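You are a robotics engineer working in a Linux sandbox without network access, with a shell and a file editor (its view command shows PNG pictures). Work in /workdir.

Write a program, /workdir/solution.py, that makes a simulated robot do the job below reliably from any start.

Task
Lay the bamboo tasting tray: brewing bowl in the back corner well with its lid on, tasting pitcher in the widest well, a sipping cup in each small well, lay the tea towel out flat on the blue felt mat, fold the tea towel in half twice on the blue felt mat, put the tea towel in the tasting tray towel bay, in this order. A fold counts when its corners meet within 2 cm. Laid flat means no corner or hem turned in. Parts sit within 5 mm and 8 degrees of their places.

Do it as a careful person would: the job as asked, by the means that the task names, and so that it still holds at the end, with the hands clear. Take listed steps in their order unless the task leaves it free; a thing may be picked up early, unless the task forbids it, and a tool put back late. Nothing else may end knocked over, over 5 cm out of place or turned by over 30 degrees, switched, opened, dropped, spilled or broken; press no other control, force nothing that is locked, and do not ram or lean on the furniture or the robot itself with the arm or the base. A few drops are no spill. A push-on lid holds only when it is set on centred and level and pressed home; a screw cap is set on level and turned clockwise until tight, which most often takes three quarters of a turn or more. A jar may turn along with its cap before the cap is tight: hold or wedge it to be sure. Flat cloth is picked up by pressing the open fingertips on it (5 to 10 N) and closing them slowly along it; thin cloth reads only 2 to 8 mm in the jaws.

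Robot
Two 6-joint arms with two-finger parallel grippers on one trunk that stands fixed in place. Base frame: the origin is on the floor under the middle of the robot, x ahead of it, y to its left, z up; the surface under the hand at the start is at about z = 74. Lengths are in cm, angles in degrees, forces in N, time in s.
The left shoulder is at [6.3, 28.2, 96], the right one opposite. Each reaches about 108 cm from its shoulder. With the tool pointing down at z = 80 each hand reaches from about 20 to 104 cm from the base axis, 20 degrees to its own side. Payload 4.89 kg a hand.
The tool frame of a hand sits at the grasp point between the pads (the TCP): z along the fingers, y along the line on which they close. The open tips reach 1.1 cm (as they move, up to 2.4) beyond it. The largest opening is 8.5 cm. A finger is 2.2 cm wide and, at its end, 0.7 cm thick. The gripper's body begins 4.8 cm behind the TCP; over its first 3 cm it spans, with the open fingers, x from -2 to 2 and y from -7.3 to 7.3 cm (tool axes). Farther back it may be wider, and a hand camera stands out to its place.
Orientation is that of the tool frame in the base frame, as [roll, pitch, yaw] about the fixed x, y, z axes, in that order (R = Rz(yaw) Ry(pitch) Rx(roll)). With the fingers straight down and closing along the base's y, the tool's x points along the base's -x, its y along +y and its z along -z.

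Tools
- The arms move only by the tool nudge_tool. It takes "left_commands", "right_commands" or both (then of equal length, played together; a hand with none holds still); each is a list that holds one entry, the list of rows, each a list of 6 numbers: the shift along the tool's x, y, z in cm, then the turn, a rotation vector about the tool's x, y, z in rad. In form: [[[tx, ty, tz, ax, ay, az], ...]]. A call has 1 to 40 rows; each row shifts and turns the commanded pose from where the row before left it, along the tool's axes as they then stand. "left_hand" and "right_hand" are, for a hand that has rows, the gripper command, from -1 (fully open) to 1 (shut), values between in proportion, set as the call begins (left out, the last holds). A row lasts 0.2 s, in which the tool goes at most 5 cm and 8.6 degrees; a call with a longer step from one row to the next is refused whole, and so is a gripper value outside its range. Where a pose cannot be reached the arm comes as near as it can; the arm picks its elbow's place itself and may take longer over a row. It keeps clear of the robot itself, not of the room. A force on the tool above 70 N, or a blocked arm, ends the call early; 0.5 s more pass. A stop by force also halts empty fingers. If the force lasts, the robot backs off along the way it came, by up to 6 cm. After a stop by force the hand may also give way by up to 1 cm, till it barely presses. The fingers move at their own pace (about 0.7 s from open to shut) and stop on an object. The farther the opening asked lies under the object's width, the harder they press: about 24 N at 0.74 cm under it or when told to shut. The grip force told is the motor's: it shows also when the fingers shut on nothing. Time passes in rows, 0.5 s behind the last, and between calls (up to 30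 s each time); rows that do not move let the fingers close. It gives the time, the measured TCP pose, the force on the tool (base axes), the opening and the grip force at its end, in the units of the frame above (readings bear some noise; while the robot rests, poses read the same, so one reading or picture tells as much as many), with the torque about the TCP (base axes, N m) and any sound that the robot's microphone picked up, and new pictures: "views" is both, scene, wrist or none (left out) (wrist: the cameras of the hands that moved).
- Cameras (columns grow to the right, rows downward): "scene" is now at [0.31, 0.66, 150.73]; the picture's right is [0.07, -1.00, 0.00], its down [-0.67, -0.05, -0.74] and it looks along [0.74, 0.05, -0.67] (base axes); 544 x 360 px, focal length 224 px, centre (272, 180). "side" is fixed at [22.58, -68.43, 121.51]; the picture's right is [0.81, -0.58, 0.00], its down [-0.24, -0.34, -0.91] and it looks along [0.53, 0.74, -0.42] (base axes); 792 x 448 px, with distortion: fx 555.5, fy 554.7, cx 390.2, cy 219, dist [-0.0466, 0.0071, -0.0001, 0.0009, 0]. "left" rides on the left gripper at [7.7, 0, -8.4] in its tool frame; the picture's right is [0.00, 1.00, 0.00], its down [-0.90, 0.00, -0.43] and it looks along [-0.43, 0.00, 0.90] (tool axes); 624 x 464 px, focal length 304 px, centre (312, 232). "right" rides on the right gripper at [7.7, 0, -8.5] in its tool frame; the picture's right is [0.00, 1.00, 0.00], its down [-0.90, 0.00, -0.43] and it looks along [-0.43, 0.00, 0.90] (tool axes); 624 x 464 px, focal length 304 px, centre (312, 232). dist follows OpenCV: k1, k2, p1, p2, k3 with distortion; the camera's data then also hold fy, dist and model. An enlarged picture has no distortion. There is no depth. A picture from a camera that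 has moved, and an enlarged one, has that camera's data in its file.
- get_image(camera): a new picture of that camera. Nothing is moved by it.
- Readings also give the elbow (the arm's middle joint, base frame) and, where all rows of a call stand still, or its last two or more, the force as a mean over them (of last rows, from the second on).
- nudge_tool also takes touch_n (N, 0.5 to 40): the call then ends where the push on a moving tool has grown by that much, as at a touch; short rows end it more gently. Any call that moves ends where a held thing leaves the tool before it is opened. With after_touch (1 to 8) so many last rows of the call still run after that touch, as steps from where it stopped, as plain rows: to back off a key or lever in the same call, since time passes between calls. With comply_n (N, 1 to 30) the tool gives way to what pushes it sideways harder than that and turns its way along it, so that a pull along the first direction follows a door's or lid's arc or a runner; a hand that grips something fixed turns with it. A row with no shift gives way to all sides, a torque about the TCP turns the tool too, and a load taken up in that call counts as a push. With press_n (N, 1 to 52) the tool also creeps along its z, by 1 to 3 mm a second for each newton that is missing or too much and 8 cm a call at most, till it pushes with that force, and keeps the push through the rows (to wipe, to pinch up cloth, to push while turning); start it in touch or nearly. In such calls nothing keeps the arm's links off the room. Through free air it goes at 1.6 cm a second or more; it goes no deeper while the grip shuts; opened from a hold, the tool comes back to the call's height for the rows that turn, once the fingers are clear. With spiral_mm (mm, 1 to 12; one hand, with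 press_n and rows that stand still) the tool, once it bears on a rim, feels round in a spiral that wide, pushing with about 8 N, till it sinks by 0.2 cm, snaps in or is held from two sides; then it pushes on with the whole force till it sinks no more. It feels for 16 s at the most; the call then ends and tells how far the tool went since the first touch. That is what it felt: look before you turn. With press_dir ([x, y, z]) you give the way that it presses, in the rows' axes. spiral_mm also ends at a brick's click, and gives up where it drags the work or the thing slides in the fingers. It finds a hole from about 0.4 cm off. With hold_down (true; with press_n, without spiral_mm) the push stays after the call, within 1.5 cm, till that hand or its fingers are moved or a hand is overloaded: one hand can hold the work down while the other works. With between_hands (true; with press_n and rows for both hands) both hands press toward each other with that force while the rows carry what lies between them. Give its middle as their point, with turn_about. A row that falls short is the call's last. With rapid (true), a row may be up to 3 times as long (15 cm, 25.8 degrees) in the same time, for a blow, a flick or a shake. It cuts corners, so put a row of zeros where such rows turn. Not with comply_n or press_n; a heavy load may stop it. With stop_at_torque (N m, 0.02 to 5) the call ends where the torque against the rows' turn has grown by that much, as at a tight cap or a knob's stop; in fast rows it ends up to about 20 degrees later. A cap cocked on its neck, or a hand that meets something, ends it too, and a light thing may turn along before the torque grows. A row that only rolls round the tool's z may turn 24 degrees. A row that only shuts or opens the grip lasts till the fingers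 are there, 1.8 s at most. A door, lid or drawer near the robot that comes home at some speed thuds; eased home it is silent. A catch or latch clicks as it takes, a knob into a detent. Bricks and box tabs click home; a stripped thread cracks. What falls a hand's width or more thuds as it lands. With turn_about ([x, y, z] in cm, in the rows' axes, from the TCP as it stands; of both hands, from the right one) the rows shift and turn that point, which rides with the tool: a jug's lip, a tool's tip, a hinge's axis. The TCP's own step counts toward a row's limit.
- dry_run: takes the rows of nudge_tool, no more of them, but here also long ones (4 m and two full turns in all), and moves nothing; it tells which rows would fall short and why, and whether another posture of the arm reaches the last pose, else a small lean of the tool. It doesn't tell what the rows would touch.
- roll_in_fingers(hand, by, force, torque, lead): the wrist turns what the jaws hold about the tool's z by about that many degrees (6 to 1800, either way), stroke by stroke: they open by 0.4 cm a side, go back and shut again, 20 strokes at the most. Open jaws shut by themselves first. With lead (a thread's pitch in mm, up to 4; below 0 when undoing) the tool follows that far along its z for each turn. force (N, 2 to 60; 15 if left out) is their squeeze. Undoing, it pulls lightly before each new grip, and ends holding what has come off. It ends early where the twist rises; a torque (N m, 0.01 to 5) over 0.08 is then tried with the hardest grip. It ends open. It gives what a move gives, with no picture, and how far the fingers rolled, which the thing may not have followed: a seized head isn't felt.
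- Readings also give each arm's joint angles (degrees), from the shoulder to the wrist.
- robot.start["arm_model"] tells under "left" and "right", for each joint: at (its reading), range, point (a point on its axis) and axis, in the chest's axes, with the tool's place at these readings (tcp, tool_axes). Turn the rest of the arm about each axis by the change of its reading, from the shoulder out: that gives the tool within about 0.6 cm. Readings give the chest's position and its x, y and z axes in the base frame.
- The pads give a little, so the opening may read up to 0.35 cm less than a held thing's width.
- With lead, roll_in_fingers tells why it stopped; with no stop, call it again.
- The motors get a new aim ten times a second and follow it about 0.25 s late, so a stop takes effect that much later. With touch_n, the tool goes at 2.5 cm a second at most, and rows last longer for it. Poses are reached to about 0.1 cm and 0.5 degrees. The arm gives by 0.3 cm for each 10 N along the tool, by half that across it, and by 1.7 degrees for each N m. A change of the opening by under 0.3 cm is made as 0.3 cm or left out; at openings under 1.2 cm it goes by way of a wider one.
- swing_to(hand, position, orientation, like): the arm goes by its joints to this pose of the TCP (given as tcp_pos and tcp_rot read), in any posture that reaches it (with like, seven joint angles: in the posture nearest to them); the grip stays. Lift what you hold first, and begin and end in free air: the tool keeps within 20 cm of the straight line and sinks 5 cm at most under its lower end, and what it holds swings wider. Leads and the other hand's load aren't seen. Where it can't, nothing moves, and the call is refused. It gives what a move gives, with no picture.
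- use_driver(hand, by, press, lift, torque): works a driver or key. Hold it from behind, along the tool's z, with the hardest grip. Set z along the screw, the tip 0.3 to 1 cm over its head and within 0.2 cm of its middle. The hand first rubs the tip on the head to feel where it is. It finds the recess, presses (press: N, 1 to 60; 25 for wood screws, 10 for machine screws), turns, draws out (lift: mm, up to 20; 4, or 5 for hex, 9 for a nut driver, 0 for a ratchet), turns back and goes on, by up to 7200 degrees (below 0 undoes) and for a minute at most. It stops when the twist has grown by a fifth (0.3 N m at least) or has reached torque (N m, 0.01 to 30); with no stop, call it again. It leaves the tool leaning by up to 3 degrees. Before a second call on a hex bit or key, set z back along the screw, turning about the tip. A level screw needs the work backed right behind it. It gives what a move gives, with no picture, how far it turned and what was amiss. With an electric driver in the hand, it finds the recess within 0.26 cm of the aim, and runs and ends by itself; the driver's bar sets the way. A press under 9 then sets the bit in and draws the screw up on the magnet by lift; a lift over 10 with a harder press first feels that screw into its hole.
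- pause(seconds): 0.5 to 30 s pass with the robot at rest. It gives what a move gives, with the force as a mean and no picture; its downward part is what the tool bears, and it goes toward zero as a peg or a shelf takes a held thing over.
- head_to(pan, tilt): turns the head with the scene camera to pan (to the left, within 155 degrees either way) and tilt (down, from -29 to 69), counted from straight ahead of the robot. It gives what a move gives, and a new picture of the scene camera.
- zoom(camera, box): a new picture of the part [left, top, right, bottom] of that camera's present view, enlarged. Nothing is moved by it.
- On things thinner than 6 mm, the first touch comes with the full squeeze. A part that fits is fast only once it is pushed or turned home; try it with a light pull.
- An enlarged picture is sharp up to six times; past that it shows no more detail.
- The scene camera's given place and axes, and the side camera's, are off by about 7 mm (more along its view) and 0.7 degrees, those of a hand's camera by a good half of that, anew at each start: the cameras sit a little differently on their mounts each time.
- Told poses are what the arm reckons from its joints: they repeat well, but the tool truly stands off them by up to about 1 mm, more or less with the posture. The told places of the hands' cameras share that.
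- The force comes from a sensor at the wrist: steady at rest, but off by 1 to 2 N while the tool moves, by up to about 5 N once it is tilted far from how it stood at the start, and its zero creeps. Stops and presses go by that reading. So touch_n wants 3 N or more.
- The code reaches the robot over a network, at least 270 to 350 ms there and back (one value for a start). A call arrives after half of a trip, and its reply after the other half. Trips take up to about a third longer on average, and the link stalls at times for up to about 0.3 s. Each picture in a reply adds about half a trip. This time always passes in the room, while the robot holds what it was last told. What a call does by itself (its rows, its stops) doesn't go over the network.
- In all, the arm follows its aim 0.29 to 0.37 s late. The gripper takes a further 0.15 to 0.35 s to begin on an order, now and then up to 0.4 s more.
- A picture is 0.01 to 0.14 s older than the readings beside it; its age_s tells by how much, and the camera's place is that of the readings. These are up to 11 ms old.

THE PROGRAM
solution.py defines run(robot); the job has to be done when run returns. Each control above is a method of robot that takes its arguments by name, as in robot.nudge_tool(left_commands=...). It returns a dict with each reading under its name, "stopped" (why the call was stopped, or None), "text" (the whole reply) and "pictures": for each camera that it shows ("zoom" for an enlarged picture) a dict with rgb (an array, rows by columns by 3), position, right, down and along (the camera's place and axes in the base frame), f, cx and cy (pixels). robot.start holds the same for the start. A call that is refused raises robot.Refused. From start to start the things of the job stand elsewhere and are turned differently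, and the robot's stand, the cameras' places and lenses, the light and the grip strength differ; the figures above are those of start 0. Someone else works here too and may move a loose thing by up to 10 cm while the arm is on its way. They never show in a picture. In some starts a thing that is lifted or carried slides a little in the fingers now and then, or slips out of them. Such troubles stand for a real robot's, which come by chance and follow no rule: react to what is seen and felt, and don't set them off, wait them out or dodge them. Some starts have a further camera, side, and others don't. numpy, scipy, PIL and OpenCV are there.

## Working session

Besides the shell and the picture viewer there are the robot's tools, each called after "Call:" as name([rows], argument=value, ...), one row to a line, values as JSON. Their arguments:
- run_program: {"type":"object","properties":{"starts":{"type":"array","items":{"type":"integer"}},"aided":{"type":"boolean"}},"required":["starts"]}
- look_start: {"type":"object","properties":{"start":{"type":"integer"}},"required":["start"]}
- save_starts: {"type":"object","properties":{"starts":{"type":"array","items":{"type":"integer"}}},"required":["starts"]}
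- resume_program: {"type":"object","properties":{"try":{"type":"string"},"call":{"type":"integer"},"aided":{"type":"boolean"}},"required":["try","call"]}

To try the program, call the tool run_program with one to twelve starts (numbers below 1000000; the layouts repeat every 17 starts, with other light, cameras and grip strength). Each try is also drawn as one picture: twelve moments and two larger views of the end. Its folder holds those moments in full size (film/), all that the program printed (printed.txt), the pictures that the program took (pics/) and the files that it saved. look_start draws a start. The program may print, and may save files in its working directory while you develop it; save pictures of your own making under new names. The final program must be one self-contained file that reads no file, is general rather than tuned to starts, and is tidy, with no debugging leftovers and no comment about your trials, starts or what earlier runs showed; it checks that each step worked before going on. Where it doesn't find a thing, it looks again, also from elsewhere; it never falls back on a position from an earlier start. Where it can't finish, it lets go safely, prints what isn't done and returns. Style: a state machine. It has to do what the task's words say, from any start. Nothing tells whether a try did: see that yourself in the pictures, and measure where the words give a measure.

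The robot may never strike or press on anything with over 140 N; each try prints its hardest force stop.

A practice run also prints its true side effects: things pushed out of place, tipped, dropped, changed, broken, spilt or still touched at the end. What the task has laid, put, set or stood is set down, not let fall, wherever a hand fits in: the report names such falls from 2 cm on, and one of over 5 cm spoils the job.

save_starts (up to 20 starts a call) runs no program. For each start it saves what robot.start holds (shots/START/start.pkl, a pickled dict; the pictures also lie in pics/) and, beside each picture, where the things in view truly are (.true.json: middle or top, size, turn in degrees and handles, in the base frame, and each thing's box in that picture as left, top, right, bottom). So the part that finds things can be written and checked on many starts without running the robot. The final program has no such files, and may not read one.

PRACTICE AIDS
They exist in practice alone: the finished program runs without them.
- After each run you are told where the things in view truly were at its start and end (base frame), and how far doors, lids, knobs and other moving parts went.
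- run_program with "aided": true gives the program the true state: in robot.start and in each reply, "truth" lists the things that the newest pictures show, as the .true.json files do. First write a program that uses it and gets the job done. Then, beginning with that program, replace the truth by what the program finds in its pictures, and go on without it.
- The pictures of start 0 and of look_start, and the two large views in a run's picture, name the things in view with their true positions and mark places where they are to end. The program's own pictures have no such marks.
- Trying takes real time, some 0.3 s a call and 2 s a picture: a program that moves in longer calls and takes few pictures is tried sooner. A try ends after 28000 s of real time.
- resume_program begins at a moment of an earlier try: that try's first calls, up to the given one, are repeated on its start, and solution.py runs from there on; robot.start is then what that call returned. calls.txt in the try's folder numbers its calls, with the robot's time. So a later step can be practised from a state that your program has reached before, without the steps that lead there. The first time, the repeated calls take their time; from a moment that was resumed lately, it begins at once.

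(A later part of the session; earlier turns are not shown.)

```bash
cd /workdir && cat src/p7_fold.py src/p8_job.py
```

```text
# ---------------------------------------------------------------- folding and stowing the towel

STRIP_OVERHANG, SQUARE_OVERHANG = 3.4, 4.5
# The fold gives under the pushing fingers, and more so on the right, where its layers lie loose.
PUSH_LEAN, PUSH_SLACK = -40.0, {"left": 1.15, "right": 1.5}
# Over the bay the left hand stands more upright, to keep clear of the tea things.
BAY_SPLAYS = {"left": 4, "right": 20}


def halved(size, axis):
    return size / np.where(np.arange(2) == axis, 2, 1)


class Folding(Spreading):
    """The two folds, and the way of the folded towel into the bay."""

    def fold_flat(self, towel, length):
        """Lift the flat towel by its middle line till both halves hang, and draw it down to the left."""
        turns, (far_right, far_left, near_left, near_right) = dict.fromkeys(HANDS, 180), towel.quad
        half = length / 2 - 0.1
        ends = {"left": far_left + half * unit(near_left - far_left),
                "right": far_right + half * unit(near_right - far_right)}
        line = heading(ends["left"] - ends["right"])
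        self.take(towel, {hand: self.pinch_on_rim(hand, towel, end, SIDE[hand] * direction(line), line + 180, 4.0, 1.6)
                          for hand, end in ends.items()})
        left, right = (self.tips(hand)[:2] for hand in HANDS)
        middle, span, line = (left + right) / 2, dist(left, right) - 0.2, heading(left - right)
        goal = self.mat.centre + (-2.5, 5.5)
        above = goal - (0, half + 3)
        self.carry([self.abreast(middle, 1.7, span, turns, line)]
                   + [self.abreast(middle + share * (above - middle), half + 0.5, span, turns,
                                   line + share * wrap(180 - line)) for share in np.linspace(0, 1, 5)])
        self.carry([self.abreast(goal - (0, short), z, span, turns, 180, lean)
                    for short, z, lean in ((half - 1, half - 3, 0), (3.5, 3.5, 15), (0, 1.3, 15))], step=1.2)
        self.release(HANDS, 2.6)

    def slide_strip(self, towel, overhangs):
        """Take the once folded towel by its spine and slide it out over the edge."""
        _, far, near, _ = towel.quad
        along = unit(far - near)
        self.take(towel, {hand: self.pinch_on_rim(hand, towel, point, -outward(along), heading(along), 3.0, 0.6)
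                          for hand, point in (("left", near + 1.9 * along), ("right", far - 1.9 * along))})
        by = np.array([np.mean(list(overhangs.values())) - STRIP_OVERHANG, 0.0, 0.0])
        start = {hand: raised(self.body.pose(hand), 0.4) for hand in HANDS}
        self.carry([start, {hand: (position + by, rotation) for hand, (position, rotation) in start.items()}], step=1.0)
        self.release(HANDS, 2.6)

    def push_square(self, towel, overhangs):
        """Push the twice folded towel out over the edge from behind; the fingers lean over it and keep it down."""
        ys = {hand: towel.centre[1] + 4.2 * SIDE[hand] for hand in HANDS}
        starts = {hand: towel.extent(y)[1] + 1.5 for hand, y in ys.items()}
        ends = {hand: max(starts[hand] - PUSH_SLACK[hand] + overhangs[hand] - SQUARE_OVERHANG, self.edge + 7.5)
                for hand in HANDS}

        def behind(xs, back, z):
            poses = self.facing({hand: np.array([xs[hand] + back, ys[hand]]) for hand in HANDS}, 0.0, PUSH_LEAN)
            return {hand: raised(pose, MAT_Z + z - gripper_points(*pose, 0.0)[:, 2].min())
                    for hand, pose in poses.items()}

        self.body.travel_both(behind(starts, 1.6, 5.0), opening=0.0)
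        self.body.go(as_paths([behind(starts, 1.6, 1.0)]), step=2.0)
        self.body.move(as_paths([behind(starts, 1.6, 0.08)]), step=0.4, touch_n=3)
        self.body.go(as_paths([behind(starts, 0.0, 0.1), behind(ends, 0.0, 0.1)]), step=0.6)
        self.body.go(as_paths([behind(ends, 2.0, 0.5), behind(ends, 2.0, 7.0)]), step=1.5)

    def fold_strip(self, towel, overhangs, lengths):
        """Hang the strip by one end, lay the other end down, go over it and bring the held end back onto it."""
        self.clamp(towel, overhangs, 2)
        corners = {hand: np.array([towel.extent(y)[1] - lengths[hand] - self.edge + 1.0,
                                   y + SIDE[hand] * CLAMP_MARGIN - self.tips(hand)[1]])
                   for hand, y in self.lanes(towel).items()}
        length = np.mean(list(lengths.values()))
        free = length + np.mean([corner[0] for corner in corners.values()])
        half, span = free - length / 2, self.span()
        self.carry([self.held_at(*station) for station in ((2, 5, -60), (5, 15, -35), (8, free + 2.5, 0),
                                                           (6, free + 1.5, 0))], step=2.0)
        self.carry([self.held_at(*station) for station in ((9.5, free - 3, 0), (free + 1.5, 11, 8), (free + 4.5, 10, 8),
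                                                           (free - 1, half - 0.5, -5))], step=1.5)
        laid = Towel([self.body.look(hand) for hand in HANDS], np.array([self.edge + 16, towel.centre[1]]))
        left, right = (point - corners[hand] for hand, point in laid.near_corners().items())
        middle, line = (left + right) / 2, heading(left - right)
        self.carry([self.abreast(middle + short * direction(line - 90), z, span, FACING_TURNS, line, lean, FACING_SPLAYS)
                    for short, z, lean in ((0.45 * half, 0.72 * half, -25), (1.6, 4.2, -48), (0.1, 1.9, -62))],
                   step=1.2)
        self.release(HANDS, 1.5)

    def stow(self, towel, overhangs, length, bay):
        """Hang the folded towel by its open end over the bay's far side and draw it down into it."""
        self.clamp(towel, overhangs, 4)
        free = length + 1.0 - np.mean(list(overhangs.values()))
        span, end = self.span(), length / 2 - free + 0.7

        def over_bay(x, z, lean):
            return self.abreast(bay.at(x, 0.7), z, span, FACING_TURNS, bay.yaw + 90, lean, BAY_SPLAYS)

        self.carry([self.held_at(2, 5, -60), self.held_at(6, free + 5, -15), over_bay(10, free + 5, -10),
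                    over_bay(10, free + 2, -10)], step=2.0)
        self.carry([over_bay(9, free + 0.4, -15), over_bay(5.2, free - 2.5, -25), over_bay(end + 2.7, 4.0, -45),
                    over_bay(end, 2.4, -52)], step=1.2)
        self.release(HANDS, 1.5)
# ---------------------------------------------------------------- the job

STEPS = ("lay the tea things in the tray", "lay the towel out flat on the mat", "fold the towel in half",
         "fold it in half again", "put it in the bay")
CRUMPLED, SPREAD, FOLDED_ONCE, FOLDED_TWICE, STOWED = range(5)
MOST_VISITS = {"find_mat": 6, "calibrate_cameras": 3, "measure_table": 3, "inspect_tray": 24, "take_thing": 18,
               "carry_thing": 16, "set_thing_down": 16, "inspect_towel": 70}
# So often a step with the towel is tried before the towel is spread anew.
MOST_TRIES = 3


class Job:
    """A state machine: each state is a method that does one step, checks it and gives the next state."""

    def __init__(self, robot):
        self.robot = robot
        self.body = Body(robot)
        self.mat = self.table = self.cloth = None
        self.mat_views = []
        self.visits, self.tries = Counter(), Counter()
        self.fallback = self.find_mat
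        self.tray_laid, self.stage = False, CRUMPLED
        self.bowl_offset = np.zeros(2)
        self.thing = self.grip = self.turn_by = self.target = None
        self.towel = self.towel_place = self.flat_size = self.lengths = self.overhangs = None
        self.area_at_lift = 0.0

    def run(self):
        state = self.find_mat
        while state is not None and self.visits[state.__name__] < MOST_VISITS.get(state.__name__, 12):
            self.visits[state.__name__] += 1
            self.tries[state.__name__] += 1
            try:
                state = state()
            except (Trouble, self.robot.Refused) as trouble:
                print(f"{state.__name__}: {trouble}")
                self.let_go()
                state = self.find_towel if isinstance(trouble, Lost) else self.fallback
        self.let_go()
        left_over = STEPS[:1] * (not self.tray_laid) + STEPS[1 + self.stage:]
        print("Not done: " + "; ".join(left_over) if left_over else "Done.")

    def let_go(self):
        """Set down whatever the hands hold, open them and lift them clear."""
        body = self.body
        if self.fallback == self.inspect_towel:
            self.cloth.put_down()
        for hand in HANDS:
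            if body.squeeze(hand) > 2 and body.opening(hand) > 1.2:
                body.shift([hand], (TABLE_Z + 2 - body.position(hand)[2]) * UP, step=0.3, touch_n=4)
                body.hold([hand], opening=min(body.opening(hand) + 1.8, MAX_OPENING))
            if body.position(hand)[2] < TABLE_Z + 14:
                body.shift([hand], (TABLE_Z + 15 - body.position(hand)[2]) * UP)
            if body.opening(hand) < MAX_OPENING - 0.3:
                body.hold([hand], opening=MAX_OPENING)

    def look_around(self, attempt):
        """A picture from the head, which turns elsewhere with each attempt."""
        return self.body.overview(pan=(-30, 0, 30)[attempt % 3])

    # ---- finding the work place

    def find_mat(self):
        """Find the mat with the head's camera, turning the head if it isn't in the picture."""
        view = self.look_around(self.visits["find_mat"])
        view = replace(view, clear=(view.hsv[..., 0] > 211).astype(np.float32) + (view.hsv[..., 0] < 190))
        self.mat = rough_place([view], BLUE, MAT_Z, Rect(np.array([82.0, 0.0]), 0.0, np.array([70.0, 150.0])), 6.0)
        if self.mat is None:
            return self.find_mat
        return self.calibrate_cameras

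    def calibrate_cameras(self):
        """Each hand looks at the mat from several sides, which shows how its camera is really mounted."""
        body = self.body
        for hand, other in (("right", "left"), ("left", "right")):
            body.park(other)
            body.camera_error[hand], views = np.zeros(6), []
            for x, y, z, yaw, lean in ((-4, 3, 29, 80, 0), (-11, 8, 26, 0, 0), (0, 0, 14, 0, 0),
                                       (-1, 3, 16, -90, -15), (-4, 3, 29, -90, 0)):
                place = lifted(self.mat.centre + (x, y * SIDE[hand]), TABLE_Z + z)
                body.travel(hand, (place, tool_down(yaw * SIDE[hand], lean)), opening=MAX_OPENING, settle=1)
                views.append(body.look(hand))
            result = calibrate(views, self.mat.centre)
            if result is None:
                raise Trouble("the mat's outline is not clear")
            body.camera_error[hand], self.mat = result
            self.mat_views += [view.shifted(body.camera_error[hand]) for view in views]
        return self.measure_table

    def look_down(self, places):
        """The left hand's pictures from over these places, which count from the middle of the mat."""
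        body, views = self.body, []
        for place in sorted(places, key=lambda place: place[1], reverse=body.position("left")[1] > 22):
            body.travel("left", (lifted(self.mat.centre + place, TABLE_Z + 23), tool_down(-110, -25)),
                        opening=MAX_OPENING, settle=1)
            views.append(body.look("left"))
        return views

    def measure_table(self):
        """Find the table's front edge, over which the towel is to stand out, and the edges by the walls."""
        body, mat = self.body, self.mat
        self.fallback = self.measure_table
        views = self.mat_views + self.look_down(np.array([(-1, 16), (13, 41)]) - 4 * self.visits["measure_table"])
        front, back, left = (table_edge(views, mat.centre + start, np.array(way)) for start, way in (
            ((-mat.size[0] / 2 - 1, 0), (-1, 0)), ((mat.size[0] / 2 + 1, 0), (1, 0)), ((15, 42), (0, 1))))
        body.walls = np.array([back, left]) + WALL_GAP
        self.table, self.cloth = Table(body, mat), Folding(body, mat, front)
        return self.inspect_tray

    # ---- the tea things

    def survey(self):
        """Look over the table's left part, and from further places if something is missing."""
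        table, views = self.table, []
        area = Rect(self.mat.centre + (5, 25), 0.0, np.array([58.0, 80.0]))
        for places in (((-1, 8), (5, 24), (9, 41), (-5, 41)), ((-12, -5), (-8, 20), (10, 30), (-8, 48))):
            views += self.look_down(places)
            tray = find_tray(views, area, table.tray)
            if tray is None:
                continue
            table.tray = tray
            table.things = find_things(views, area, table.tray, self.mat)
            lid = self.seated(LID, lifted(table.tray.at(*WELLS[0][1]), WELL_Z + LID_SEAT), 1.5)
            if lid is not None:
                table.things = [thing for thing in table.things if thing.kind is not BOWL]
                table.things.append(Thing(BOWL, lifted(table.tray.at(*WELLS[0][1] + self.bowl_offset), WELL_Z)))
            if len(table.things) + (self.grip is not None) >= sum(kind.count for kind in KINDS):
                break
        if tray is None:
            raise Trouble("the tray is not to be seen")
        return views

    def seated(self, kind, goal, within=0.35):
        return next((thing for thing in self.table.things if thing.kind is kind
                     and dist(thing.foot[:2], goal[:2]) < within and abs(thing.foot[2] - goal[2]) < 0.5), None)

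    def goal(self, kind, well):
        if kind is LID:
            return lifted(self.table.tray.at(*well + self.bowl_offset), WELL_Z + LID_SEAT)
        return lifted(self.table.tray.at(*well), WELL_Z)

    def inspect_tray(self):
        """See which things sit in their places, and choose the next one."""
        self.grip, self.tray_laid, self.fallback = None, False, self.inspect_tray
        self.body.park("right")
        views, table, done = self.survey(), self.table, []
        for kind, well, _ in (WELLS[0], (LID, *WELLS[0][1:]), *WELLS[1:]):
            goal = self.goal(kind, well)
            thing = self.seated(kind, goal)
            if thing is None:
                break
            done.append(thing)
            if kind is BOWL:
                self.bowl_offset = table.tray.local(thing.foot) - well
        else:
            self.tray_laid = True
            return self.withdraw if self.stage == STOWED else self.find_towel
        spare = [thing for thing in table.things if thing.kind is kind and not any(thing is d for d in done)]
        if not spare:
            raise Trouble(f"the {kind.name} is not to be seen")
        self.thing, self.target = min(spare, key=lambda thing: dist(thing.foot, goal)), goal
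        self.turn_by = wrap(table.tray.yaw - spout_heading(views, self.thing)) if kind is PITCHER else None
        return self.take_thing

    def ignored(self):
        """The things that the held one may come close to."""
        return [self.thing] + [thing for thing in self.table.things if thing.kind is BOWL and self.thing.kind is LID
                               and thing.foot[2] > TABLE_Z + 1]

    def take_thing(self):
        """Come down on the thing, looking again on the way, and grip it."""
        body, table, thing = self.body, self.table, self.thing
        kind = thing.kind
        grip = table.plan_grip(thing, self.target, self.ignored(), self.turn_by)
        if grip is None:
            self.target, self.turn_by = table.free_spot(thing), None
            grip = table.plan_grip(thing, self.target, self.ignored(), None)
        if grip is None:
            raise Trouble(f"no way to take the {kind.name}")
        body.travel("left", raised(grip.pose(thing.foot), HOVER), opening=MAX_OPENING, settle=1)
        for height in (kind.bite + 1.5, 0.0):
            view = body.look("left")
            seen = locate([view], kind, thing.foot, 1.0)
            if seen.score < LEAST_SCORE or dist(seen.foot, thing.foot) > 0.7 or self.neighbour_moved(view):
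                self.let_go()
                return self.inspect_tray
            thing.foot = seen.foot
            if height:
                body.go({"left": [raised(grip.pose(thing.foot), height)]}, step=2.5, opening=grip.opening, settle=1)
        if body.move({"left": [grip.pose(thing.foot)]}, step=0.3, touch_n=5):
            if body.position("left")[2] > grip.pose(thing.foot)[0][2] + 0.4:
                raise Trouble(f"the fingers met something beside the {kind.name}")
            body.shift(["left"], 0.12 * UP)
        body.hold(["left"], opening=max(kind.grip_width - 1.2, 0.0))
        if abs(body.opening("left") - kind.grip_width) > 0.55 or body.squeeze("left") < 5:
            body.hold(["left"], opening=grip.opening)
            raise Trouble(f"the {kind.name} is not in the fingers")
        self.grip = grip
        return self.carry_thing

    def neighbour_moved(self, view):
        """Whether a thing that this picture should show is gone from its place."""
        for thing in self.table.things:
            if (thing is not self.thing and thing.foot[2] < TABLE_Z + 1 and dist(thing.foot, self.thing.foot) < 18
                    and view.sample(view.clear, thing.rim[None]).min() > 0.9
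                    and locate([view], thing.kind, thing.foot, 0.8).score < 0.7 * LEAST_SCORE):
                return True
        return False

    def carry_thing(self):
        """Lift the thing and carry it low to its place; it goes back if it slides or the tray has moved."""
        body, table, grip, thing = self.body, self.table, self.grip, self.thing
        foot = body.position("left") - grip.pose(np.zeros(3))[0]
        cost, release = table.best_release(grip, self.target, self.ignored(), self.turn_by)
        if cost == np.inf:
            raise Trouble(f"no room to set the {thing.kind.name} down")
        path = table.carry_path(grip, foot, release, self.target, self.ignored())
        gripped = body.look("left")
        body.go({"left": path[:1]}, step=1.2, settle=2)
        if sameness(gripped, body.look("left"), thing) < LEAST_SAMENESS:
            print(f"The {thing.kind.name} has slid in the fingers.")
            self.target = foot
            return self.set_thing_down
        body.go({"left": path[1:]}, step=2.5, settle=1)
        if body.opening("left") < thing.kind.grip_width - 0.8:
            raise Trouble(f"the {thing.kind.name} has left the fingers")
        held = Thing(thing.kind, body.position("left") - release.pose(np.zeros(3))[0])
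        view = body.look("left").without(np.vstack([held.rim, lifted(held.rim, held.foot[2])]))
        if table.tray.outside(self.target) < 0 and fit_tray([view], table.tray, 0.45)[1] < 0.2:
            print("The tray is no longer where it was.")
            body.go({"left": path[-2::-1]}, step=2.5)
            self.target = foot
        else:
            self.grip = release
        return self.set_thing_down

    def set_thing_down(self):
        """Lower the thing till it touches; if it meets the edge of its seat, feel round for the lowest spot."""
        body = self.body
        position, rotation = self.grip.pose(self.target)

        def height_at(offset, rise):
            for stop, rise in ((0.7, rise), (-1.3, 0.0)):
                z = body.position("left")[2] + rise
                body.go({"left": [raised(body.pose("left"), rise), (lifted(position[:2] + offset, z), rotation)]},
                        step=0.5)
                if body.shift(["left"], (position[2] + stop - z) * UP, step=0.13, touch_n=3.5):
                    break
            return body.position("left")[2] - position[2]

        offsets = [np.zeros(2), *(0.35 * direction(np.arange(0, 360, 60)).T)]
        heights = [height_at(offsets[0], 0.0)]
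        if self.table.tray.outside(self.target) < 0:
            while heights[-1] > max(0.27, heights[0] - 0.25) and len(heights) < len(offsets):
                heights.append(height_at(offsets[len(heights)], 0.9))
            if heights[-1] > max(0.27, heights[0] - 0.25):
                height_at(offsets[0], 0.9)
        body.hold(["left"], opening=self.grip.opening)
        body.shift(["left"], (HOVER - 2) * UP, step=2.0)
        body.hold(["left"], opening=MAX_OPENING)
        return self.inspect_tray

    # ---- the towel

    def find_towel(self):
        """With the hands out of the way, the head's camera shows roughly where the towel lies."""
        self.body.park(*HANDS)
        patch = Patch(self.mat.centre, (32.0, 60.0), 0.4)
        blot, _ = red_blot(patch, [self.look_around(self.visits["find_towel"])], CLOTH_Z, self.mat.centre)
        self.towel_place, self.fallback = patch.points[blot].mean(0), self.inspect_towel
        return self.inspect_towel

    def inspect_towel(self):
        """Look at the towel, and go on with the step that suits its shape, unless that has failed too often."""
        towel = self.towel = self.cloth.look(self.towel_place)
        looked_at, self.towel_place = self.towel_place, towel.centre
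        if not towel.whole and dist(looked_at, towel.centre) > 3:
            return self.inspect_towel
        self.stage, step = self.judge(towel)
        if self.stage not in (CRUMPLED, STOWED) and self.tries[step.__name__] >= MOST_TRIES:
            return self.spread_towel
        return step

    def judge(self, towel):
        """How far the towel has come, and the step that is due."""
        on_mat = self.mat.outside(towel.outline).max() < 1.0
        if on_mat and towel.is_flat(self.visits["spread_towel"]):
            self.flat_size = np.sort(TOWEL_SIZE)[np.argsort(towel.box.size)]
            return SPREAD, self.fold_once
        if self.stage == CRUMPLED or abs(towel.box.yaw) > 20:
            return CRUMPLED, self.spread_towel
        if on_mat:
            self.lengths = {hand: np.ptp(towel.extent(y)) for hand, y in self.cloth.lanes(towel).items()}
        strip = halved(self.flat_size, 0)[::-1]
        if towel.is_folded(strip) and (on_mat or self.stage >= FOLDED_ONCE):
            return FOLDED_ONCE, self.fold_again if self.hangs_over(STRIP_OVERHANG) else self.slide_strip
        if towel.is_folded(halved(strip, 0)) and self.stage >= (FOLDED_ONCE if on_mat else FOLDED_TWICE):
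            if bay_of(self.table.tray).outside(towel.outline).max() < 0.3:
                return STOWED, self.inspect_tray
            if self.table.tray.outside(towel.outline).min() > 0:
                return FOLDED_TWICE, self.stow_square if self.hangs_over(SQUARE_OVERHANG) else self.push_square
        return CRUMPLED, self.spread_towel

    def hangs_over(self, wanted):
        """Whether the towel stands out over the table's edge far enough for both hands."""
        self.overhangs = self.cloth.overhangs(self.towel)
        return min(self.overhangs.values()) > 0.67 * wanted

    def spread_towel(self):
        """Lift the towel by a hem; by one tip if there is none, or if the last lift did not open it further."""
        towel, cloth = self.towel, self.cloth
        opened = towel.area > min(1.1 * self.area_at_lift, 0.7 * TOWEL_SIZE.prod())
        lift = cloth.plan_lift(towel) if opened and self.tries["spread_towel"] <= MOST_TRIES else None
        self.stage = CRUMPLED
        if lift is None:
            cloth.shake_out(towel)
        else:
            cloth.spread(towel, *lift)
        self.area_at_lift = 0.0 if lift is None else towel.area
        self.tries.clear()
        self.towel_place = self.mat.centre
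        return self.inspect_towel

    def fold_once(self):
        self.towel_place = self.mat.centre
        self.cloth.fold_flat(self.towel, self.flat_size[0])
        return self.inspect_towel

    def slide_strip(self):
        self.towel_place = np.array([self.cloth.edge + 4, self.towel.centre[1]])
        self.cloth.slide_strip(self.towel, self.overhangs)
        return self.inspect_towel

    def fold_again(self):
        self.cloth.fold_strip(self.towel, self.overhangs, self.lengths)
        self.towel_place = np.array([self.cloth.edge + 14, self.towel.centre[1]])
        return self.find_bay

    def find_bay(self):
        """See where the tray stands now."""
        self.body.park("right")
        self.survey()
        return self.inspect_towel

    def push_square(self):
        self.towel_place = np.array([self.cloth.edge + 2, self.towel.centre[1]])
        self.cloth.push_square(self.towel, self.overhangs)
        return self.inspect_towel

    def stow_square(self):
        bay = bay_of(self.table.tray)
        self.cloth.stow(self.towel, self.overhangs, np.mean(list(self.lengths.values())), bay)
        self.towel_place = bay.centre
        return self.inspect_towel

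    def withdraw(self):
        self.body.park(*HANDS)


def run(robot):
    Job(robot).run()
```

```bash
cd /workdir && cat src/p2_mat.py src/p3_tray.py src/p4_serve.py
```

```text
# ---------------------------------------------------------------- the mat and the cameras

def largest(mask):
    """The largest connected part of a mask."""
    labels, count = ndimage.label(mask)
    return labels == 1 + np.argmax(np.bincount(labels.ravel(), minlength=2)[1:]) if count else labels > 0


def mat_outline(view):
    """Pixels on the mat's edge, where it borders on the bare table."""
    mat = ndimage.binary_fill_holes(largest(ndimage.binary_opening(view.coloured(BLUE) * view.clear > 0, iterations=2)))
    if mat.sum() < 2000:
        return np.zeros((0, 2))
    light = cv2.GaussianBlur(view.rgb[..., 0], (0, 0), 0.8)
    dark, bright = ndimage.minimum_filter(light, 9), ndimage.maximum_filter(light, 9)
    rim = ndimage.binary_dilation(mat, iterations=3) & ~ndimage.binary_erosion(mat, iterations=3)
    hidden = (view.clear == 0) | (view.coloured(RED) + view.coloured(BAMBOO) > 0)
    rim &= (bright > 1.6 * dark) & ~ndimage.binary_dilation(hidden, iterations=5, border_value=1)
    level = light - (dark + bright) / 2
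    points = []
    for step in np.eye(2, dtype=int):
        following = np.roll(level, -step[::-1], (0, 1))
        rows, columns = np.nonzero(rim & (level * following < 0))
        share = level[rows, columns] / (level - following)[rows, columns]
        points.append(np.column_stack([columns, rows]) + 0.5 + share[:, None] * step)
    return np.vstack(points)


def calibrate(views, near):
    """A camera's mounting error and the mat, from the mat's outline in views with different headings."""
    outlines = [mat_outline(view)[::3] for view in views]
    guess = rough_place(views, BLUE, MAT_Z, Rect(near, 0.0, np.full(2, 60.0)), 7.0)
    if guess is None or min(map(len, outlines)) < 50:
        return None

    def misses(p):
        """The outline's distances from the rectangle, as angles of view."""
        mat = Rect(p[6:8], p[8], p[9:])
        moved = [view.shifted(p) for view in views]
        return np.concatenate([mat.outside(view.on_plane(pixels, MAT_Z)) / (view.position[2] - MAT_Z)
                               for view, pixels in zip(moved, outlines)])

    def cost(p, tolerance):
        fit = tolerance * np.tanh(misses(p) / tolerance)
        return np.r_[fit / 0.0007 * np.sqrt(8 * len(views) / len(fit)), p[:3] / 0.5, p[3:6] / 0.007]

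    p = np.r_[np.zeros(6), guess.centre, guess.yaw, guess.size]
    for tolerance in (0.03, 0.01, 0.003):
        p = least_squares(cost, p, args=(tolerance,), x_scale="jac").x
    if np.percentile(np.abs(misses(p)), 60) > 0.003:
        return None
    return p[:6], Rect(p[6:8], p[8], p[9:])


def table_edge(views, start, way):
    """The x or y at which the light table top ends, going that way from a place."""
    line = start + np.multiply.outer(np.arange(0, 40, 0.1), way)
    points = lifted(line[:, None] + np.multiply.outer(np.linspace(-15, 15, 61), way[::-1]), TABLE_Z)
    slopes = np.ma.hstack([np.ma.masked_where(
        cv2.erode(view.sample(view.clear, points), np.ones((15, 1))) < 0.99,
        ndimage.gaussian_filter1d(np.log(view.sample(view.rgb, points).mean(-1) + 0.05), 2, 0, order=1))
        for view in views])
    fall = -np.ma.median(slopes, 1).filled(0) * (slopes.count(1) > 20)
    if fall.max() < 0.015:
        raise Trouble("the table's edge is not to be seen")
    return line[np.argmax(fall)] @ np.abs(way)


# ---------------------------------------------------------------- the tray and the tea things

@dataclass(frozen=True)
class Kind:
    """A round tea thing: its circular edges as (radius, height), and where the pads take it."""
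    name: str
    count: int
    radius: float
    height: float
    edges: tuple
    grip_width: float
    bite: float
    blue: bool = False


BOWL = Kind("brewing bowl", 1, 3.2, 4.8, ((3.2, 4.8), (2.97, 4.8)), 6.35, 2.0)
LID = Kind("lid", 1, 3.25, 2.58, ((3.23, 0.72), (1.02, 2.58), (0.82, 2.58)), 2.0, 0.82)
PITCHER = Kind("tasting pitcher", 1, 2.6, 4.8, ((2.51, 4.8), (2.2, 4.8)), 5.0, 2.2)
CUP = Kind("sipping cup", 2, 2.4, 2.75, ((2.36, 2.65), (2.06, 2.7)), 4.75, 1.7, blue=True)
KINDS = (BOWL, LID, PITCHER, CUP)

TRAY_SIZE = np.array([21.6, 35.6])
TRAY_WALL = 0.6
RIM_Z, DECK_Z, WELL_Z, BAY_Z = TABLE_Z + 2.2, TABLE_Z + 1.8, TABLE_Z + 1.3, TABLE_Z + 0.6
DECK_EDGE = 3.5
LID_SEAT = 4.2
LEAST_SCORE = 0.29
LEAST_SAMENESS = 0.4
HOVER = 10.0
# The wells in the tray's axes, in the order in which they are filled, with their radii.
WELLS = ((BOWL, (5.0, 13.5), 2.15), (PITCHER, (5.0, 6.8), 2.6), (CUP, (-5.0, 13.5), 1.85), (CUP, (-5.0, 6.8), 1.85))


@dataclass
class Thing:
    kind: Kind
    foot: np.ndarray
    score: float = 1.0

    @property
    def top(self):
        return self.foot[2] + self.kind.height

    @property
    def rim(self):
        return lifted(self.foot[:2] + self.kind.radius * direction(np.arange(0, 360, 15)).T, self.top)

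    def clearance(self, points):
        return float(np.maximum(np.linalg.norm(points[:, :2] - self.foot[:2], axis=1) - self.kind.radius,
                                points[:, 2] - self.top).min())


class Patch:
    """A horizontal grid onto which pictures are laid; its first index runs along x."""

    def __init__(self, centre, half, step):
        self.step = step
        count = 2 * np.round(np.broadcast_to(half, 2) / step).astype(int) + 1
        self.low = np.asarray(centre, float)[:2] - step * (count // 2)
        self.points = self.place(np.moveaxis(np.indices(count), 0, -1))
        self.known_edges = {}

    def place(self, index):
        return self.low + self.step * np.asarray(index, float)

    def seen(self, view, image, z):
        return view.sample(image, lifted(self.points, z))

    def edges(self, views, z):
        """Edges at height z, summed over the views: their doubled angles as complex numbers, and the views' count."""
        if z in self.known_edges:
            return self.known_edges[z]
        field, count = 0, 0
        for view in views:
            image = cv2.GaussianBlur(self.seen(view, view.rgb, z), (0, 0), 0.06 / self.step)
            slope = (cv2.Sobel(image, -1, 0, 1) + 1j * cv2.Sobel(image, -1, 1, 0)) / (8 * self.step)
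            strongest = cv2.dilate((np.abs(slope) ** 2).mean(-1), np.ones((2 * round(0.12 / self.step) + 1,) * 2))
            faint = 0.25 * (image.mean(-1) + 0.1)
            clear = cv2.erode(self.seen(view, view.clear, z), np.ones((7, 7)))
            field = field + clear * (slope ** 2).mean(-1) / (strongest + faint ** 2)
            count = count + clear
        self.known_edges[z] = field, count
        return field, count

    def ring_fit(self, edges, radius):
        """For every centre, how well the edges follow a circle of that radius, from -1 to 1."""
        offset = Patch((0, 0), radius + 2 * self.step, self.step).points @ (1, 1j)
        ring = np.maximum(1 - np.abs(np.abs(offset) - radius) / self.step, 0)
        ring /= ring.sum()
        spokes = ring * np.exp(2j * np.angle(offset))
        field, count = edges
        fit = correlate(field.real, spokes.real) + correlate(field.imag, spokes.imag)
        return fit / np.maximum(correlate(count, ring), 0.7)

    def peak(self, field):
        """The place of a field's highest value, between the grid's points."""
        index = np.array(np.unravel_index(np.argmax(field), field.shape))
        around = np.pad(field, 1, mode="edge")[index[0]:index[0] + 3, index[1]:index[1] + 3]
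        lines = np.array([around[:, 1], around[1]])
        return self.place(index + (lines[:, 2] - lines[:, 0]) / (2 * lines @ (-1, 2, -1) + 1e-6))


def correlate(field, kernel):
    return cv2.filter2D(field.astype(np.float32), -1, kernel, borderType=cv2.BORDER_CONSTANT)


def likeness(patch, views, kind, foot_z):
    """For every place of the patch, how much the pictures look like that thing standing there."""
    weights = np.sqrt([radius for radius, _ in kind.edges])
    fit = np.average([patch.ring_fit(patch.edges(views, foot_z + height), radius)
                      for radius, height in kind.edges], 0, weights)
    radius, height = kind.edges[0]
    right, count = 0, 0
    for view in views:
        colour = view.coloured(BLUE) if kind.blue else (view.hsv[..., 1] < 0.22).astype(np.float32)
        right = right + patch.seen(view, colour * view.clear, foot_z + height)
        count = count + patch.seen(view, view.clear, foot_z + height)
    disc = (np.linalg.norm(Patch((0, 0), radius, patch.step).points, axis=-1) < radius).astype(np.float32)
    return fit * np.clip(correlate(right, disc) / (0.6 * correlate(count, disc) + 1), 0, 1)


def locate(views, kind, foot, reach):
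    """The best match for a thing of this kind within reach of a place."""
    patch = Patch(foot, reach + kind.radius + 0.5, 0.06)
    field = likeness(patch, views, kind, foot[2]) * (np.abs(patch.points - foot[:2]).max(-1) <= reach)
    return Thing(kind, lifted(patch.peak(field), foot[2]), float(field.max()))


def find_things(views, area, tray, mat):
    """The tea things that stand upright in an area, on the table, the mat or the tray."""
    table = Patch(area.centre, area.size / 2, 0.12)
    deck, bay = (Patch(tray.at(0, middle), 13.0, 0.12) for middle in (10.5, -6.8))
    floors = [(table, TABLE_Z, tray.outside(table.points) > 1, KINDS),
              (deck, WELL_Z, tray.outside(deck.points) < 0, KINDS),
              (deck, WELL_Z + LID_SEAT, tray.outside(deck.points) < 0, [LID]),
              (bay, BAY_Z, bay_of(tray).outside(bay.points) < 0, KINDS)]
    matches = []
    for patch, z, where, kinds in floors:
        for kind in kinds:
            field = likeness(patch, views, kind, z) * where
            for xy in patch.place(np.argwhere((field > 0.2) & (field == ndimage.maximum_filter(field, 25)))):
                matches.append(locate(views, kind, lifted(xy, MAT_Z if mat.outside(xy) < 0 else z), 0.5))
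    things = []
    for match in sorted(matches, key=lambda thing: -thing.score):
        if (match.score > LEAST_SCORE and sum(thing.kind is match.kind for thing in things) < match.kind.count
                and all(dist(thing.foot[:2], match.foot[:2]) > 4.2 or stacked(thing, match) for thing in things)):
            things.append(match)
    return things


def spout_heading(views, pitcher):
    """The heading in which the bright rim bulges outward."""
    angles = np.arange(0.0, 360.0, 2.0)
    points = lifted(pitcher.foot[:2] + np.multiply.outer([2.25, 2.62, 2.95], direction(angles).T), pitcher.top)
    bulge = sum((view.sample(view.rgb, points).mean(-1).T @ (-0.7, 1, -0.3)) * view.sample(view.clear, points).min(0)
                for view in views)
    return angles[np.argmax(ndimage.gaussian_filter1d(bulge, 3, mode="wrap"))]


def sameness(before, after, thing):
    """How alike a held thing looks in two pictures of the hand's camera; it falls if the thing slides."""
    inside = before.clear - before.without(thing.rim).clear
    details = [np.tanh(cv2.Laplacian(cv2.GaussianBlur(np.log(view.rgb.mean(-1) + 0.05), (0, 0), 2.0), -1) / 0.005)
               for view in (before, after)]
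    return np.corrcoef(*(detail[inside > 0] for detail in details))[0, 1]


def bay_of(tray):
    near = TRAY_WALL - TRAY_SIZE[1] / 2
    return Rect(tray.at(0, (near + DECK_EDGE) / 2), tray.yaw,
                np.array([TRAY_SIZE[0] - 2 * TRAY_WALL, DECK_EDGE - near]))


def tray_clearance(tray, points):
    beside = np.maximum(tray.outside(points), -bay_of(tray).outside(points))
    return float(np.maximum(beside, points[:, 2] - RIM_Z + 0.6).min())


def stacked(first, second):
    return {first.kind, second.kind} == {BOWL, LID} and abs(first.foot[2] - second.foot[2]) > LID_SEAT - 1


def tray_edges():
    """Points on the tray's edges in its own axes, with the edges' normals, by height."""
    def outline(half):
        along = np.linspace(-0.95, 0.95, 24)
        return [(point * half, normal) for side in (-1, 1) for t in along
                for point, normal in ((np.array([side, t]), 0.0), (np.array([t, side]), 90.0))]

    deck = [(np.add(centre, radius * direction(angle)), angle)
            for _, centre, radius in WELLS for angle in range(0, 360, 15)]
    deck += [(np.array([x, DECK_EDGE]), 90.0) for x in np.linspace(-9, 9, 24)]
    return {RIM_Z: outline(TRAY_SIZE / 2) + outline(TRAY_SIZE / 2 - TRAY_WALL), DECK_Z: deck}


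def rough_place(views, colour, z, area, narrowest):
    """The rectangle round the largest stretch of a colour in an area, leaving out narrow parts."""
    patch = Patch(area.centre, area.size / 2, 0.4)
    votes = sum(patch.seen(view, view.coloured(colour) * view.clear, z) for view in views)
    count = sum(patch.seen(view, view.clear, z) for view in views)
    brush = np.ones((round(narrowest / patch.step),) * 2)
    mask = largest(ndimage.binary_opening(ndimage.binary_closing(votes > 0.5 * count + 0.01), brush))
    return Rect.around(patch.points[mask]) if mask.sum() * patch.step ** 2 > 150 else None


def fit_tray(views, guess, reach):
    """The tray's pose that suits the pictures' edges best near a guess, and how well it does."""
    patch = Patch(guess.centre, 21 + reach, 0.08)
    layers = [(patch.edges(views, z), np.array([point for point, _ in model]) @ (1, 1j),
               np.radians([normal for _, normal in model])) for z, model in tray_edges().items()]

    def fit(poses):
        spin = np.exp(1j * np.radians(poses[:, 2:]))
        total = seen = 0
        for (field, count), points, normals in layers:
            at = points * spin + (poses[:, :2] @ (1, 1j))[:, None]
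            index = np.round((np.dstack([at.real, at.imag]) - patch.low) / patch.step).astype(int)
            index = tuple(np.clip(index, 0, len(field) - 1).transpose(2, 0, 1))
            total = total + (field[index] * np.exp(-2j * normals) / spin ** 2).real.sum(1)
            seen = seen + count[index].sum(1)
        return total / np.maximum(seen, 40)

    best = np.r_[guess.centre, guess.yaw]
    for span, steps in ((reach, round(reach / 0.14)), (0.2, 5)):
        line = np.linspace(-span, span, 2 * steps + 1)
        poses = best + np.array(list(product(line, line, 3 * line)))
        scores = np.concatenate([fit(part) for part in np.array_split(poses, 1 + len(poses) // 2000)])
        best = poses[np.argmax(scores)]
    return Rect(best[:2], best[2], TRAY_SIZE), scores.max()


def find_tray(views, area, last_seen):
    """The tray, with the deck at the end that its second axis points to."""
    if last_seen is not None:
        tray, score = fit_tray(views, last_seen, 0.45)
        if score > 1.3 * LEAST_SCORE:
            return tray
    rough = rough_place(views, BAMBOO, RIM_Z, area, 1.2)
    if rough is None:
        return None
    yaw = rough.yaw + (90 if rough.size[0] > rough.size[1] else 0)
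    tray, score = max((fit_tray(views, Rect(rough.centre, yaw + flip, TRAY_SIZE), 1.4) for flip in (0, 180)),
                      key=lambda result: result[1])
    return tray if score > LEAST_SCORE else None


# ---------------------------------------------------------------- taking and setting down tea things

@dataclass
class Grip:
    """How the tool stands to a thing's foot: its yaw, and its lean about the closing line."""
    kind: Kind
    yaw: float
    lean: float

    @property
    def opening(self):
        return min(self.kind.grip_width + 1.8, MAX_OPENING)

    def pose(self, foot):
        """The pads' lowest corner goes the thing's bite below its top; a steep lean stops short, to reach far."""
        rotation = tool_down(self.yaw, self.lean)
        sine, cosine = np.sin(np.radians(self.lean)), np.cos(np.radians(self.lean))
        aside = 0.7 * sine
        depth = (self.kind.bite - (1.1 - abs(aside)) * abs(sine)) / cosine
        short = 0.09 * (self.kind.bite - 0.8) * max(abs(self.lean) - 30, 0) * unit(lifted(rotation[:, 2], 0.0))
        top = foot + self.kind.height * UP - short
        return top + rotation @ (-aside, 0, depth - tip_reach(self.kind.grip_width)), rotation


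def raised(pose, by):
    return pose[0] + by * UP, pose[1]


class Table:
    """What is known of the things on the table, and the planning of grips among them."""

    def __init__(self, body, mat):
        self.body, self.mat = body, mat
        self.tray = None
        self.things = []

    def clearance(self, points, but):
        return min([tray_clearance(self.tray, points), points[:, 2].min() - TABLE_Z + 0.5]
                   + [thing.clearance(points) for thing in self.things if not any(thing is other for other in but)])

    def grip_cost(self, grip, foot, but):
        """Infinite where the arm cannot come down on the place; else lower the more room it has."""
        pose = grip.pose(foot)
        arm_room = min(self.body.room({"left": raised(pose, by)}) for by in (0.0, HOVER))
        if arm_room < 0.8:
            return np.inf
        finger_room = min(self.clearance(gripper_points(*pose, opening), but)
                          for opening in (grip.opening, grip.kind.grip_width))
        if finger_room < 0.15:
            return np.inf
        return 60 * max(1.0 - finger_room, 0) + 10 * max(2.5 - arm_room, 0) + 0.02 * abs(grip.yaw + 60)

    def best_release(self, grip, goal, but, turn_by):
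        """The cost and the grip for setting a held thing down, turned by the wanted angle if it can be."""
        wanted = grip.yaw + (turn_by or 0.0)
        options = [replace(grip, yaw=wrap(wanted + more)) for more in range(0, 360, 15)]
        return min(((self.grip_cost(option, goal, but)
                     + abs(wrap(option.yaw - wanted)) * (0.02 if turn_by is None else 2.0), option)
                    for option in options), key=lambda pair: pair[0])

    def plan_grip(self, thing, goal, but, turn_by):
        """The grip that suits both the thing's place and its goal best, with as little lean as may be."""
        best, least = None, np.inf
        for lean in sorted(range(-45, 46, 5), key=abs):
            lean_cost = abs(lean) * (1.0 if thing.kind is LID else 0.4)
            if lean_cost > least:
                break
            grips = [Grip(thing.kind, yaw, lean) for yaw in range(-180, 180, 15 if lean < 45 else 5)]
            for cost, grip in sorted(((self.grip_cost(grip, thing.foot, [thing]) + lean_cost, grip)
                                      for grip in grips), key=lambda pair: pair[0])[:1 if turn_by is None else 8]:
                if cost < least:
                    cost += self.best_release(grip, goal, but, turn_by)[0]
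                    best, least = (grip, cost) if cost < least else (best, least)
        return best

    def free_spot(self, thing):
        """The nearest level place for the thing that has room all round and lies within easy reach."""
        spots = Patch(self.mat.centre + (0, 20), 26.0, 1.0).points.reshape(-1, 2)
        good = ((np.abs(self.mat.outside(spots)) > 4) & (self.tray.outside(spots) > 7)
                & (spots[:, 0] > self.mat.centre[0] - 10) & (spots[:, 1] < self.mat.centre[1] + 45)
                & (np.linalg.norm(spots - self.body.arm["left"].base[:2], axis=1) < 93))
        for other in self.things:
            good &= np.linalg.norm(spots - other.foot[:2], axis=1) > 9
        spot = min(spots[good], key=lambda spot: dist(spot, thing.foot[:2]))
        return lifted(spot, MAT_Z if self.mat.outside(spot) < 0 else TABLE_Z)

    def carry_path(self, grip, foot, release, goal, but):
        """The lowest way from foot to above goal that is clear even if the thing slides down the fingers."""
        along = lifted(goal - foot, 0.0)
        share = max(0.5, 1 - 9 / max(np.linalg.norm(along), 1))
        yaws = [np.degrees(self.body.arm["left"].blendable(*end)[3]) for end in (grip.pose(foot), release.pose(goal))]
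        between = replace(grip, yaw=np.interp(share, (0, 1), yaws))
        outline = lifted(grip.kind.radius * direction(np.arange(0, 360, 30)).T, 0.9 - grip.kind.bite)
        offset = grip.pose(np.zeros(3))
        lowest = max(RIM_Z + 0.2 + grip.kind.bite, foot[2] + 1.5)
        for low, detour in product(lowest + np.arange(10), (0, -7, 7, -14, 14)):
            via, high = foot + share * along + detour * np.cross(UP, unit(along)), max(low, goal[2] + 1.5)
            path = [grip.pose(lifted(foot, low)), *(between.pose(lifted(via, z)) for z in sorted({low, high})),
                    release.pose(lifted(goal, high))]
            poses = [step["left"] for step in self.body.steps({"left": path[1:]}, 1.5, {"left": path[0]})]
            points = np.vstack([np.vstack([gripper_points(position, rotation, grip.kind.grip_width),
                                           position - rotation @ offset[1].T @ offset[0] + outline])
                                for position, rotation in poses])
            at_ends = [self.clearance(np.vstack([gripper_points(*pose, grip.kind.grip_width), place + outline]), but)
                       for pose, place in ((path[0], lifted(foot, low)), (path[-1], lifted(goal, high)))]
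            if (self.clearance(points, but) > max(min(1.2, min(at_ends) - 0.1), 0.1)
                    and self.body.is_free({"left": path[1:]}, {"left": path[0]})):
                return path
        raise Trouble(f"no way to carry the {grip.kind.name}")
```

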